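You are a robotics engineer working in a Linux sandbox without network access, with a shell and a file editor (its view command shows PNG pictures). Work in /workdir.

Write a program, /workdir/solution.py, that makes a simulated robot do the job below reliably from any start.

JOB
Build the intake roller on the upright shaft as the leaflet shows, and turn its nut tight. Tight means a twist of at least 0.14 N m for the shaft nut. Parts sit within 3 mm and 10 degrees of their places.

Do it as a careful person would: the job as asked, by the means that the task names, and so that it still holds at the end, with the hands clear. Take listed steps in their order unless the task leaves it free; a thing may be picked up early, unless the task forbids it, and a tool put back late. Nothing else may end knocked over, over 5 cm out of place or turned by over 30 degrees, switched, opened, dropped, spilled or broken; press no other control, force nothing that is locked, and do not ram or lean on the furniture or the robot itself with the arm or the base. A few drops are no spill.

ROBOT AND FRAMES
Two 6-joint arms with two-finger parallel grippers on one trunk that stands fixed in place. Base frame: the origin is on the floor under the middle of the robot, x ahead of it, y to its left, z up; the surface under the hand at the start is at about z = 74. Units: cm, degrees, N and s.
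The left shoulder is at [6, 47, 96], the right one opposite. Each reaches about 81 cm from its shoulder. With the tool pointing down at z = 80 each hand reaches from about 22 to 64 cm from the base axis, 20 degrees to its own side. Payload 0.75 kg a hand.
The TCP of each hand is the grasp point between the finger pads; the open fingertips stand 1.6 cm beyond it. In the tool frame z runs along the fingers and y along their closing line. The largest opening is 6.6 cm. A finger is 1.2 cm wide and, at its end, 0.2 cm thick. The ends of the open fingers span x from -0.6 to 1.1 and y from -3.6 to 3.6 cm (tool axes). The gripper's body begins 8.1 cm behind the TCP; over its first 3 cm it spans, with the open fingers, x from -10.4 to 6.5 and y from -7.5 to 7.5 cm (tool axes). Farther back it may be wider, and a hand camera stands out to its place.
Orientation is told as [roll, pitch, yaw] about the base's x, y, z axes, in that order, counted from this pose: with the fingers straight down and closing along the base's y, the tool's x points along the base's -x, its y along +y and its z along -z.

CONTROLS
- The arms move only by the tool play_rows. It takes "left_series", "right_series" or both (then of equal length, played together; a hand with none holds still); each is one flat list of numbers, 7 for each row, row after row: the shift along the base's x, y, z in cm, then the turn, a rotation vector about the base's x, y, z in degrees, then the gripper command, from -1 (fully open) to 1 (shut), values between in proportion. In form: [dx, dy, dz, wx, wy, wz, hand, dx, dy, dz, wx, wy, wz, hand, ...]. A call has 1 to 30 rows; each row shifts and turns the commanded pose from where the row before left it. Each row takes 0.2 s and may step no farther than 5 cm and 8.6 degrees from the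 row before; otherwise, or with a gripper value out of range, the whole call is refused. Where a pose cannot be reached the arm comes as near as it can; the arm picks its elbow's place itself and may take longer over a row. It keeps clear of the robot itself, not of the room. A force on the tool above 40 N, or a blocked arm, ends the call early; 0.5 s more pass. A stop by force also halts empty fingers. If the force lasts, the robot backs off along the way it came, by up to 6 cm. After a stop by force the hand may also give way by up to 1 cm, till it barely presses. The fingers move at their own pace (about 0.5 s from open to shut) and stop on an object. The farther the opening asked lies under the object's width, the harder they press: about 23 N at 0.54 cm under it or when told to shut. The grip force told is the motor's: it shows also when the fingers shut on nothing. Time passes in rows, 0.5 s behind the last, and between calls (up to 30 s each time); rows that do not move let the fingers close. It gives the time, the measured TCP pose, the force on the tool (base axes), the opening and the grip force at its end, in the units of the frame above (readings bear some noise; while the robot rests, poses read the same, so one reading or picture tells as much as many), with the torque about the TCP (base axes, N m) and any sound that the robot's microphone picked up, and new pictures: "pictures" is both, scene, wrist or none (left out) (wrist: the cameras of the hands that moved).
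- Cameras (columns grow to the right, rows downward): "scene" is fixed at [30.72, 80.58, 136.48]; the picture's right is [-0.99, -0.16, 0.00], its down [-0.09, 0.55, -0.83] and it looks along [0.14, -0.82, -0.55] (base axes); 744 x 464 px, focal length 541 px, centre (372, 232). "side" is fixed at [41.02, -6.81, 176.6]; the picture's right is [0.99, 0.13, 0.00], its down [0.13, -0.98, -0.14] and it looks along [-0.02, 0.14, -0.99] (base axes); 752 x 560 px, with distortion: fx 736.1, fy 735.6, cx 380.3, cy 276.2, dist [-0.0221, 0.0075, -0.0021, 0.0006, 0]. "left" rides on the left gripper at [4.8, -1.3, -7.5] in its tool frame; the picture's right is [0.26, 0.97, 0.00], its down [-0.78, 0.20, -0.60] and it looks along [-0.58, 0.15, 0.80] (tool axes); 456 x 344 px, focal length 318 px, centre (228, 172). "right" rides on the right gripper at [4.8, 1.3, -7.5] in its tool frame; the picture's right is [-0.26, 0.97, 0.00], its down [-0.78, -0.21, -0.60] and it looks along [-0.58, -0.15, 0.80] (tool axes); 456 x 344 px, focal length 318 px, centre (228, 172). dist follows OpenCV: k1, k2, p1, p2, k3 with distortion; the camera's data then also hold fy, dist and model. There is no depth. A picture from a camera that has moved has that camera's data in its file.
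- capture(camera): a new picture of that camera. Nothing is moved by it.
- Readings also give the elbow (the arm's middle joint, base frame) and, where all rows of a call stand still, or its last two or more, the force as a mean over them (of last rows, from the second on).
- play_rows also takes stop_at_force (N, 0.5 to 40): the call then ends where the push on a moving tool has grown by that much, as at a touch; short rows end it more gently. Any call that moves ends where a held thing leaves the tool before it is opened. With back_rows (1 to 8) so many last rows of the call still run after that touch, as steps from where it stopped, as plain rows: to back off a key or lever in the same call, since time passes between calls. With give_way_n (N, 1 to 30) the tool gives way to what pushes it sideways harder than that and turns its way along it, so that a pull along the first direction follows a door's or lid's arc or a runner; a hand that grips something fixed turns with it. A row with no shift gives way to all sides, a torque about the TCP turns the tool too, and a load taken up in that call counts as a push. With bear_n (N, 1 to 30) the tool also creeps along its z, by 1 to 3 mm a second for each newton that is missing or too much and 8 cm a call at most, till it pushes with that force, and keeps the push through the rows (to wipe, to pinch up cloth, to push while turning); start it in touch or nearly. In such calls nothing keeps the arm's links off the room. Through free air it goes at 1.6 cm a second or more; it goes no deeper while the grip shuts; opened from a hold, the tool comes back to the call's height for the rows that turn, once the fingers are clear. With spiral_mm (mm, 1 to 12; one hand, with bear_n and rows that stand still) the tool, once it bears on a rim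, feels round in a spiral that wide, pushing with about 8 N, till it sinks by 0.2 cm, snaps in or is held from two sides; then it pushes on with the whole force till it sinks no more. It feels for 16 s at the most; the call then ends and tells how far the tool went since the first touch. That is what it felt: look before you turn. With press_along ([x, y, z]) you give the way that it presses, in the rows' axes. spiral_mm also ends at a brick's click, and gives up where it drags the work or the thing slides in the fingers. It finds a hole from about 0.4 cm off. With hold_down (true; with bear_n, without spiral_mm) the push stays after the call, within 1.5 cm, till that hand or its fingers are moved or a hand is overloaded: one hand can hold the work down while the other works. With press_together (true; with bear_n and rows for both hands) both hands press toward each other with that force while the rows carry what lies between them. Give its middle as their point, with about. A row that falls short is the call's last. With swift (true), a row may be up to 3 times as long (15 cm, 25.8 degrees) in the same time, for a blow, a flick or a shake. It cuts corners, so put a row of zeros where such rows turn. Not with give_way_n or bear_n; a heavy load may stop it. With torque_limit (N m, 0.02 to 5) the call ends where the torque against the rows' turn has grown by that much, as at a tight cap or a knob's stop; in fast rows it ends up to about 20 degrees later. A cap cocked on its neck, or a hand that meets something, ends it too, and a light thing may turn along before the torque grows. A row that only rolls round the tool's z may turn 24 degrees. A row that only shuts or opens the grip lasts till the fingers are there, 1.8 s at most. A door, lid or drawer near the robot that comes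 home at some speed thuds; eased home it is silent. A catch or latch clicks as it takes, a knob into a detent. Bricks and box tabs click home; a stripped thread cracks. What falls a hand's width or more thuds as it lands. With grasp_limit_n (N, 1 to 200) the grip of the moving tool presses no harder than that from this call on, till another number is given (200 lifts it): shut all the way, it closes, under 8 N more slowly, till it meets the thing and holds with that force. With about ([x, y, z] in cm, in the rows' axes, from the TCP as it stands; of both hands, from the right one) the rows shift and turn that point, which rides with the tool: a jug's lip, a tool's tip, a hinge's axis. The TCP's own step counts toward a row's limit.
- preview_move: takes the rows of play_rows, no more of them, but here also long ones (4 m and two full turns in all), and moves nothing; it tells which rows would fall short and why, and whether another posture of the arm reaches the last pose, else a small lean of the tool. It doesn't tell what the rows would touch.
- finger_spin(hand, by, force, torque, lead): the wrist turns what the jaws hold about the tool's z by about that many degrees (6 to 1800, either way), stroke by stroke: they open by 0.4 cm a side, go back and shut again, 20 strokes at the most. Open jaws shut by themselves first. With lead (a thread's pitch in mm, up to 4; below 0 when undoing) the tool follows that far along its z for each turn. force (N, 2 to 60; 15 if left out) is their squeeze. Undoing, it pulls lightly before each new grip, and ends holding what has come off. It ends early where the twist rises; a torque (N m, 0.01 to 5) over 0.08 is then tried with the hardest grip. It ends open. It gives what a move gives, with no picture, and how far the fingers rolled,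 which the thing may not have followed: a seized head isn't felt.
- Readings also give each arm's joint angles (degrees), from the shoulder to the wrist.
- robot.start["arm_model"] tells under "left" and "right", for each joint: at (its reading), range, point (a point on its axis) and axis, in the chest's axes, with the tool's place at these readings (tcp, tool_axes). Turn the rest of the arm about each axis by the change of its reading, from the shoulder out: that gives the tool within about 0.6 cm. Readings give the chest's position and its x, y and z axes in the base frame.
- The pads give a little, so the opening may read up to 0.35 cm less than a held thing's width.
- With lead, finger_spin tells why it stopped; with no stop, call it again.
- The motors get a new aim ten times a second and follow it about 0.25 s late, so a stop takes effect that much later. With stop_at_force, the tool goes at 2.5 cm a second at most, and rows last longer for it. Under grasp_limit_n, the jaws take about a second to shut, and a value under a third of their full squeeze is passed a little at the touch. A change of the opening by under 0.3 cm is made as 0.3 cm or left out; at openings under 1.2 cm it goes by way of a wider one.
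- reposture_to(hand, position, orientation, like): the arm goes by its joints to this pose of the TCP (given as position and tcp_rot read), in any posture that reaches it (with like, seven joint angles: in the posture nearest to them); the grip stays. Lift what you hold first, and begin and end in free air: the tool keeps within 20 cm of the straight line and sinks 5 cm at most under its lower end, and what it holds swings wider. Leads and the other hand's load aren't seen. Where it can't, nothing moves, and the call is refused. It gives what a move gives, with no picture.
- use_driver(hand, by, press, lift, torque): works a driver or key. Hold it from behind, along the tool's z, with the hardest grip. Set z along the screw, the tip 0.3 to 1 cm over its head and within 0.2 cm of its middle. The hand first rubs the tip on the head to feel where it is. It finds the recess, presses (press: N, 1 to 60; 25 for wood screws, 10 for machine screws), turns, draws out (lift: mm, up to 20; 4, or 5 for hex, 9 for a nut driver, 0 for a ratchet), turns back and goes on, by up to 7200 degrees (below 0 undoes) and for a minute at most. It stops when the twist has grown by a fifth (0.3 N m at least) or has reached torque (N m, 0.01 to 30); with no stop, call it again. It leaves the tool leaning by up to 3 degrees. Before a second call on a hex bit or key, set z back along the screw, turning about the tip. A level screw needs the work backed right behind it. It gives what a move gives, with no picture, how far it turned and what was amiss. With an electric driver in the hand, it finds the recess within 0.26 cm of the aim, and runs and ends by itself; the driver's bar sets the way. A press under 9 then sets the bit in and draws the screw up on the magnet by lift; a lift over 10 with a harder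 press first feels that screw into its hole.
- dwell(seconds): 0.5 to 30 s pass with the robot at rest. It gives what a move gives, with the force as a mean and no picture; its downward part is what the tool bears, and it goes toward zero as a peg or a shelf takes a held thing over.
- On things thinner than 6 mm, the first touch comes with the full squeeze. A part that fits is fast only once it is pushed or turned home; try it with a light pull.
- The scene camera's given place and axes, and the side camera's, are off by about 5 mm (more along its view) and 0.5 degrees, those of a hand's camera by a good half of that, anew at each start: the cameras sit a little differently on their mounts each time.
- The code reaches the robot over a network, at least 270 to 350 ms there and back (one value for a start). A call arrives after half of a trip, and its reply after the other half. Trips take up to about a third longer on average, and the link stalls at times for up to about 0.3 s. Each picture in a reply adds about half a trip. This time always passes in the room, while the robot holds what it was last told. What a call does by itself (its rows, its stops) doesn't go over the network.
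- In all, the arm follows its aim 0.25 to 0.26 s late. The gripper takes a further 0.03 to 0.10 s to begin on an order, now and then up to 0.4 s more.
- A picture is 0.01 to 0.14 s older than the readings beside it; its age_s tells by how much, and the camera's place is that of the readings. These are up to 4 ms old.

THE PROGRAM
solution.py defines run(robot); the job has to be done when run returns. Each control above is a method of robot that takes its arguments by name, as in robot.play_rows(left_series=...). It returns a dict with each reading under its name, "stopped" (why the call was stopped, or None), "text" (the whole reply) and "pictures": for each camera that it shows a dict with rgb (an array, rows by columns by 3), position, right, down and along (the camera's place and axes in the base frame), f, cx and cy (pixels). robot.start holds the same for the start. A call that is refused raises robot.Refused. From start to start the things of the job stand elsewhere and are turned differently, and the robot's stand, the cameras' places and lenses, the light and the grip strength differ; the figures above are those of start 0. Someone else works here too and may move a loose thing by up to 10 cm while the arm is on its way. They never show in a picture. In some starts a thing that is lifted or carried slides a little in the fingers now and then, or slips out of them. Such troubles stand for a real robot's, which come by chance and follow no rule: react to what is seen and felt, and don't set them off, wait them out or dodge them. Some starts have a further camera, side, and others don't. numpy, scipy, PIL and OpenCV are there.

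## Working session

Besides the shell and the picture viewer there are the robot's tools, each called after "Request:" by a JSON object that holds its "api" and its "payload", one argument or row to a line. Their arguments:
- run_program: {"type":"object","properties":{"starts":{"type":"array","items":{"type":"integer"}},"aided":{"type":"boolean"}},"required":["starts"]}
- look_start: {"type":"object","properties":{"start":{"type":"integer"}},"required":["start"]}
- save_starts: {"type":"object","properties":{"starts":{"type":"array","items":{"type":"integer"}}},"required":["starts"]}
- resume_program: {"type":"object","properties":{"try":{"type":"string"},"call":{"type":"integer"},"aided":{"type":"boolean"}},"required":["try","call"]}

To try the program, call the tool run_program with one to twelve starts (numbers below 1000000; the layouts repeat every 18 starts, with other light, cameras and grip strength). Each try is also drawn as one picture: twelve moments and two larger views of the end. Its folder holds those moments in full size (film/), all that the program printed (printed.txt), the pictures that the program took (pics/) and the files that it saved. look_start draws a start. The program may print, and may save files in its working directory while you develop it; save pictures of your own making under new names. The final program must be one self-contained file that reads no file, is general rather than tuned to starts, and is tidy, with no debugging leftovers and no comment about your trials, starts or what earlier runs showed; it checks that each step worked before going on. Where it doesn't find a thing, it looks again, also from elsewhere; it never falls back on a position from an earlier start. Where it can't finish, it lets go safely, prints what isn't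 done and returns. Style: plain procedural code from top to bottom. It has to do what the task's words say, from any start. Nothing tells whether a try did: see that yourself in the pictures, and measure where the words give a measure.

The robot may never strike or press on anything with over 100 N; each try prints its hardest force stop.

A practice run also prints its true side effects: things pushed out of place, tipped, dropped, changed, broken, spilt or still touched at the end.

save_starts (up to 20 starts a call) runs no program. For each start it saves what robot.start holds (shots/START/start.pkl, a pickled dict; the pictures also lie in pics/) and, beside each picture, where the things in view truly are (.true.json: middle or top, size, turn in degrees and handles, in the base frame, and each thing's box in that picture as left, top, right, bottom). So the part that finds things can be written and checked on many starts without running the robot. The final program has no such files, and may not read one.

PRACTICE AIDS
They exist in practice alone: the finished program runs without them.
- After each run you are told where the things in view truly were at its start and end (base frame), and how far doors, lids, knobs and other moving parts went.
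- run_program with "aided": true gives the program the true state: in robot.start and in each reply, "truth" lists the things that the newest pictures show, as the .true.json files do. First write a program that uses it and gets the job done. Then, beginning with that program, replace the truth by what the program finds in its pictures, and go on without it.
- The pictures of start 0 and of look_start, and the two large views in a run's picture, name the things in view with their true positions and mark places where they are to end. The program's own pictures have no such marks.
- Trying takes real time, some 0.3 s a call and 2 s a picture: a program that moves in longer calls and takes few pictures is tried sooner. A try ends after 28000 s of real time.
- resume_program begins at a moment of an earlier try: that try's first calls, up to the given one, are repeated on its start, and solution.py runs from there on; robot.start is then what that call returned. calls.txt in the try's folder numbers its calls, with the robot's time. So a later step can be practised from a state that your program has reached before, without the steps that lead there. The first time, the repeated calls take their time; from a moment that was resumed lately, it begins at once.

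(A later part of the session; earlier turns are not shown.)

```bash
cd /workdir && cmp solution.py final_039.py && echo same && python -m py_compile solution.py && wc -l solution.py && for s in 312 323; do echo "== $s"; cat runs/039_start$s/printed.txt | tail -40; ls runs/039_start$s; done
```

```text
same
1686 solution.py
== 312
Trying again: stopped in row 4 (right hand): the held thing left the tool.
The nut bears a twist of 0.22 N m.
The roller is built.
calls.txt
film
film.png
pics
printed.txt
solution.py
== 323
Trying again: the pulley is not where it was.
Trying again: stopped in row 3 (right hand): the held thing left the tool.
The nut bears a twist of 0.32 N m.
The roller is built.
calls.txt
film
film.png
pics
printed.txt
solution.py
```

View /workdir/runs/039_start312/film.png

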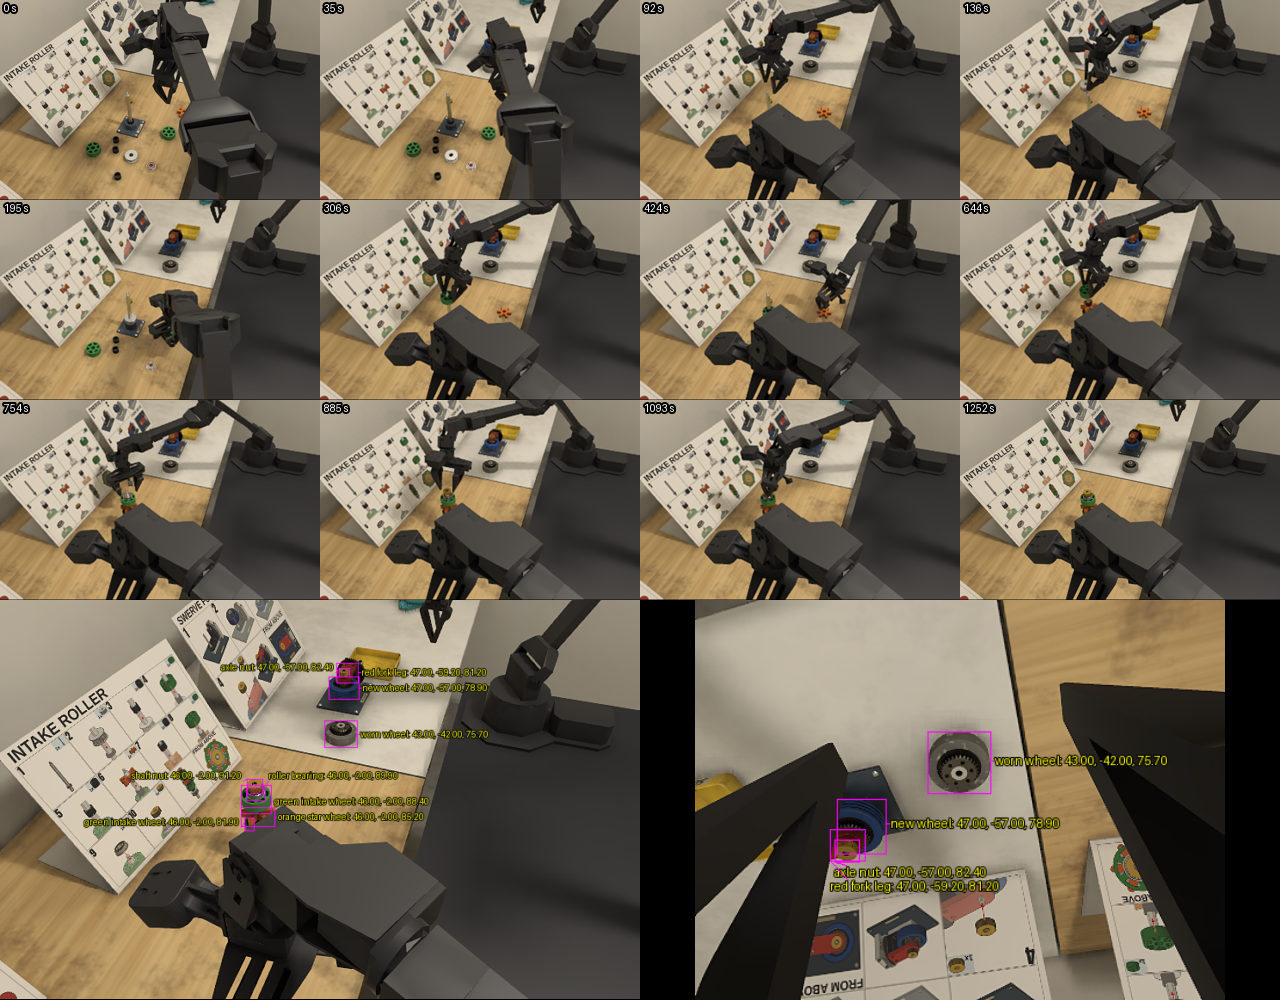

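View /workdir/runs/039_start323/film.png

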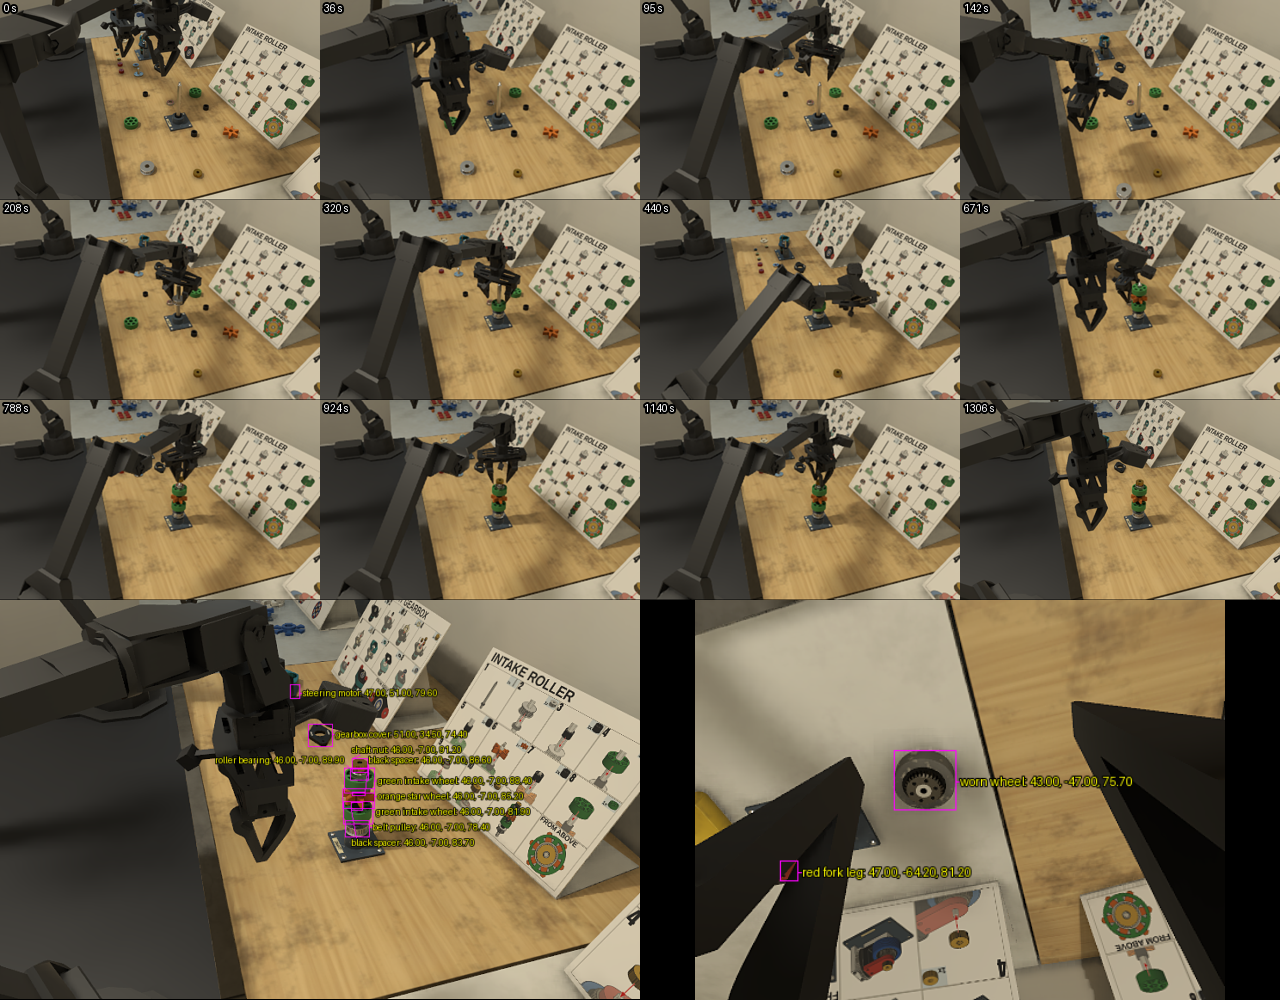

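```bash
cd /workdir && for s in 312 323; do echo "== $s"; wc -l runs/039_start$s/calls.txt; head -3 runs/039_start$s/calls.txt | cut -c1-220; grep -n -i -B6 -A3 "left the tool" runs/039_start$s/calls.txt | cut -c1-220; ls runs/039_start$s/pics | wc -l; done; for s in 312 313 314 315 316 317 318 319 320 321 322 323; do echo "-- $s: $(tr '\n' '|' < runs/039_start$s/printed.txt)"; done
```

```text
== 312
756 runs/039_start312/calls.txt
1 1.9 s reposture_to
2 3.8 s reposture_to
3 5.1 s play_rows
282
== 323
766 runs/039_start323/calls.txt
1 2.4 s reposture_to
2 4.1 s reposture_to
3 5.4 s play_rows
280
-- 312: Trying again: stopped in row 4 (right hand): the held thing left the tool.|The nut bears a twist of 0.22 N m.|The roller is built.|
-- 313: The nut bears a twist of 0.26 N m.|The roller is built.|
-- 314: The nut bears a twist of 0.22 N m.|The roller is built.|
-- 315: Trying again: the wheel is not where it was.|The nut bears a twist of 0.32 N m.|The roller is built.|
-- 316: The nut bears a twist of 0.19 N m.|The roller is built.|
-- 317: The nut bears a twist of 0.31 N m.|The roller is built.|
-- 318: Trying again: the spacer is not where it was.|The nut bears a twist of 0.22 N m.|The roller is built.|
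-- 319: Trying again: the spacer is not where it was.|The nut bears a twist of 0.25 N m.|The roller is built.|
-- 320: The nut bears a twist of 0.25 N m.|The roller is built.|
-- 321: The nut bears a twist of 0.24 N m.|The roller is built.|
-- 322: Trying again: the nut is not where it was.|The nut bears a twist of 0.24 N m.|The roller is built.|
-- 323: Trying again: the pulley is not where it was.|Trying again: stopped in row 3 (right hand): the held thing left the tool.|The nut bears a twist of 0.32 N m.|The roller is built.|
```

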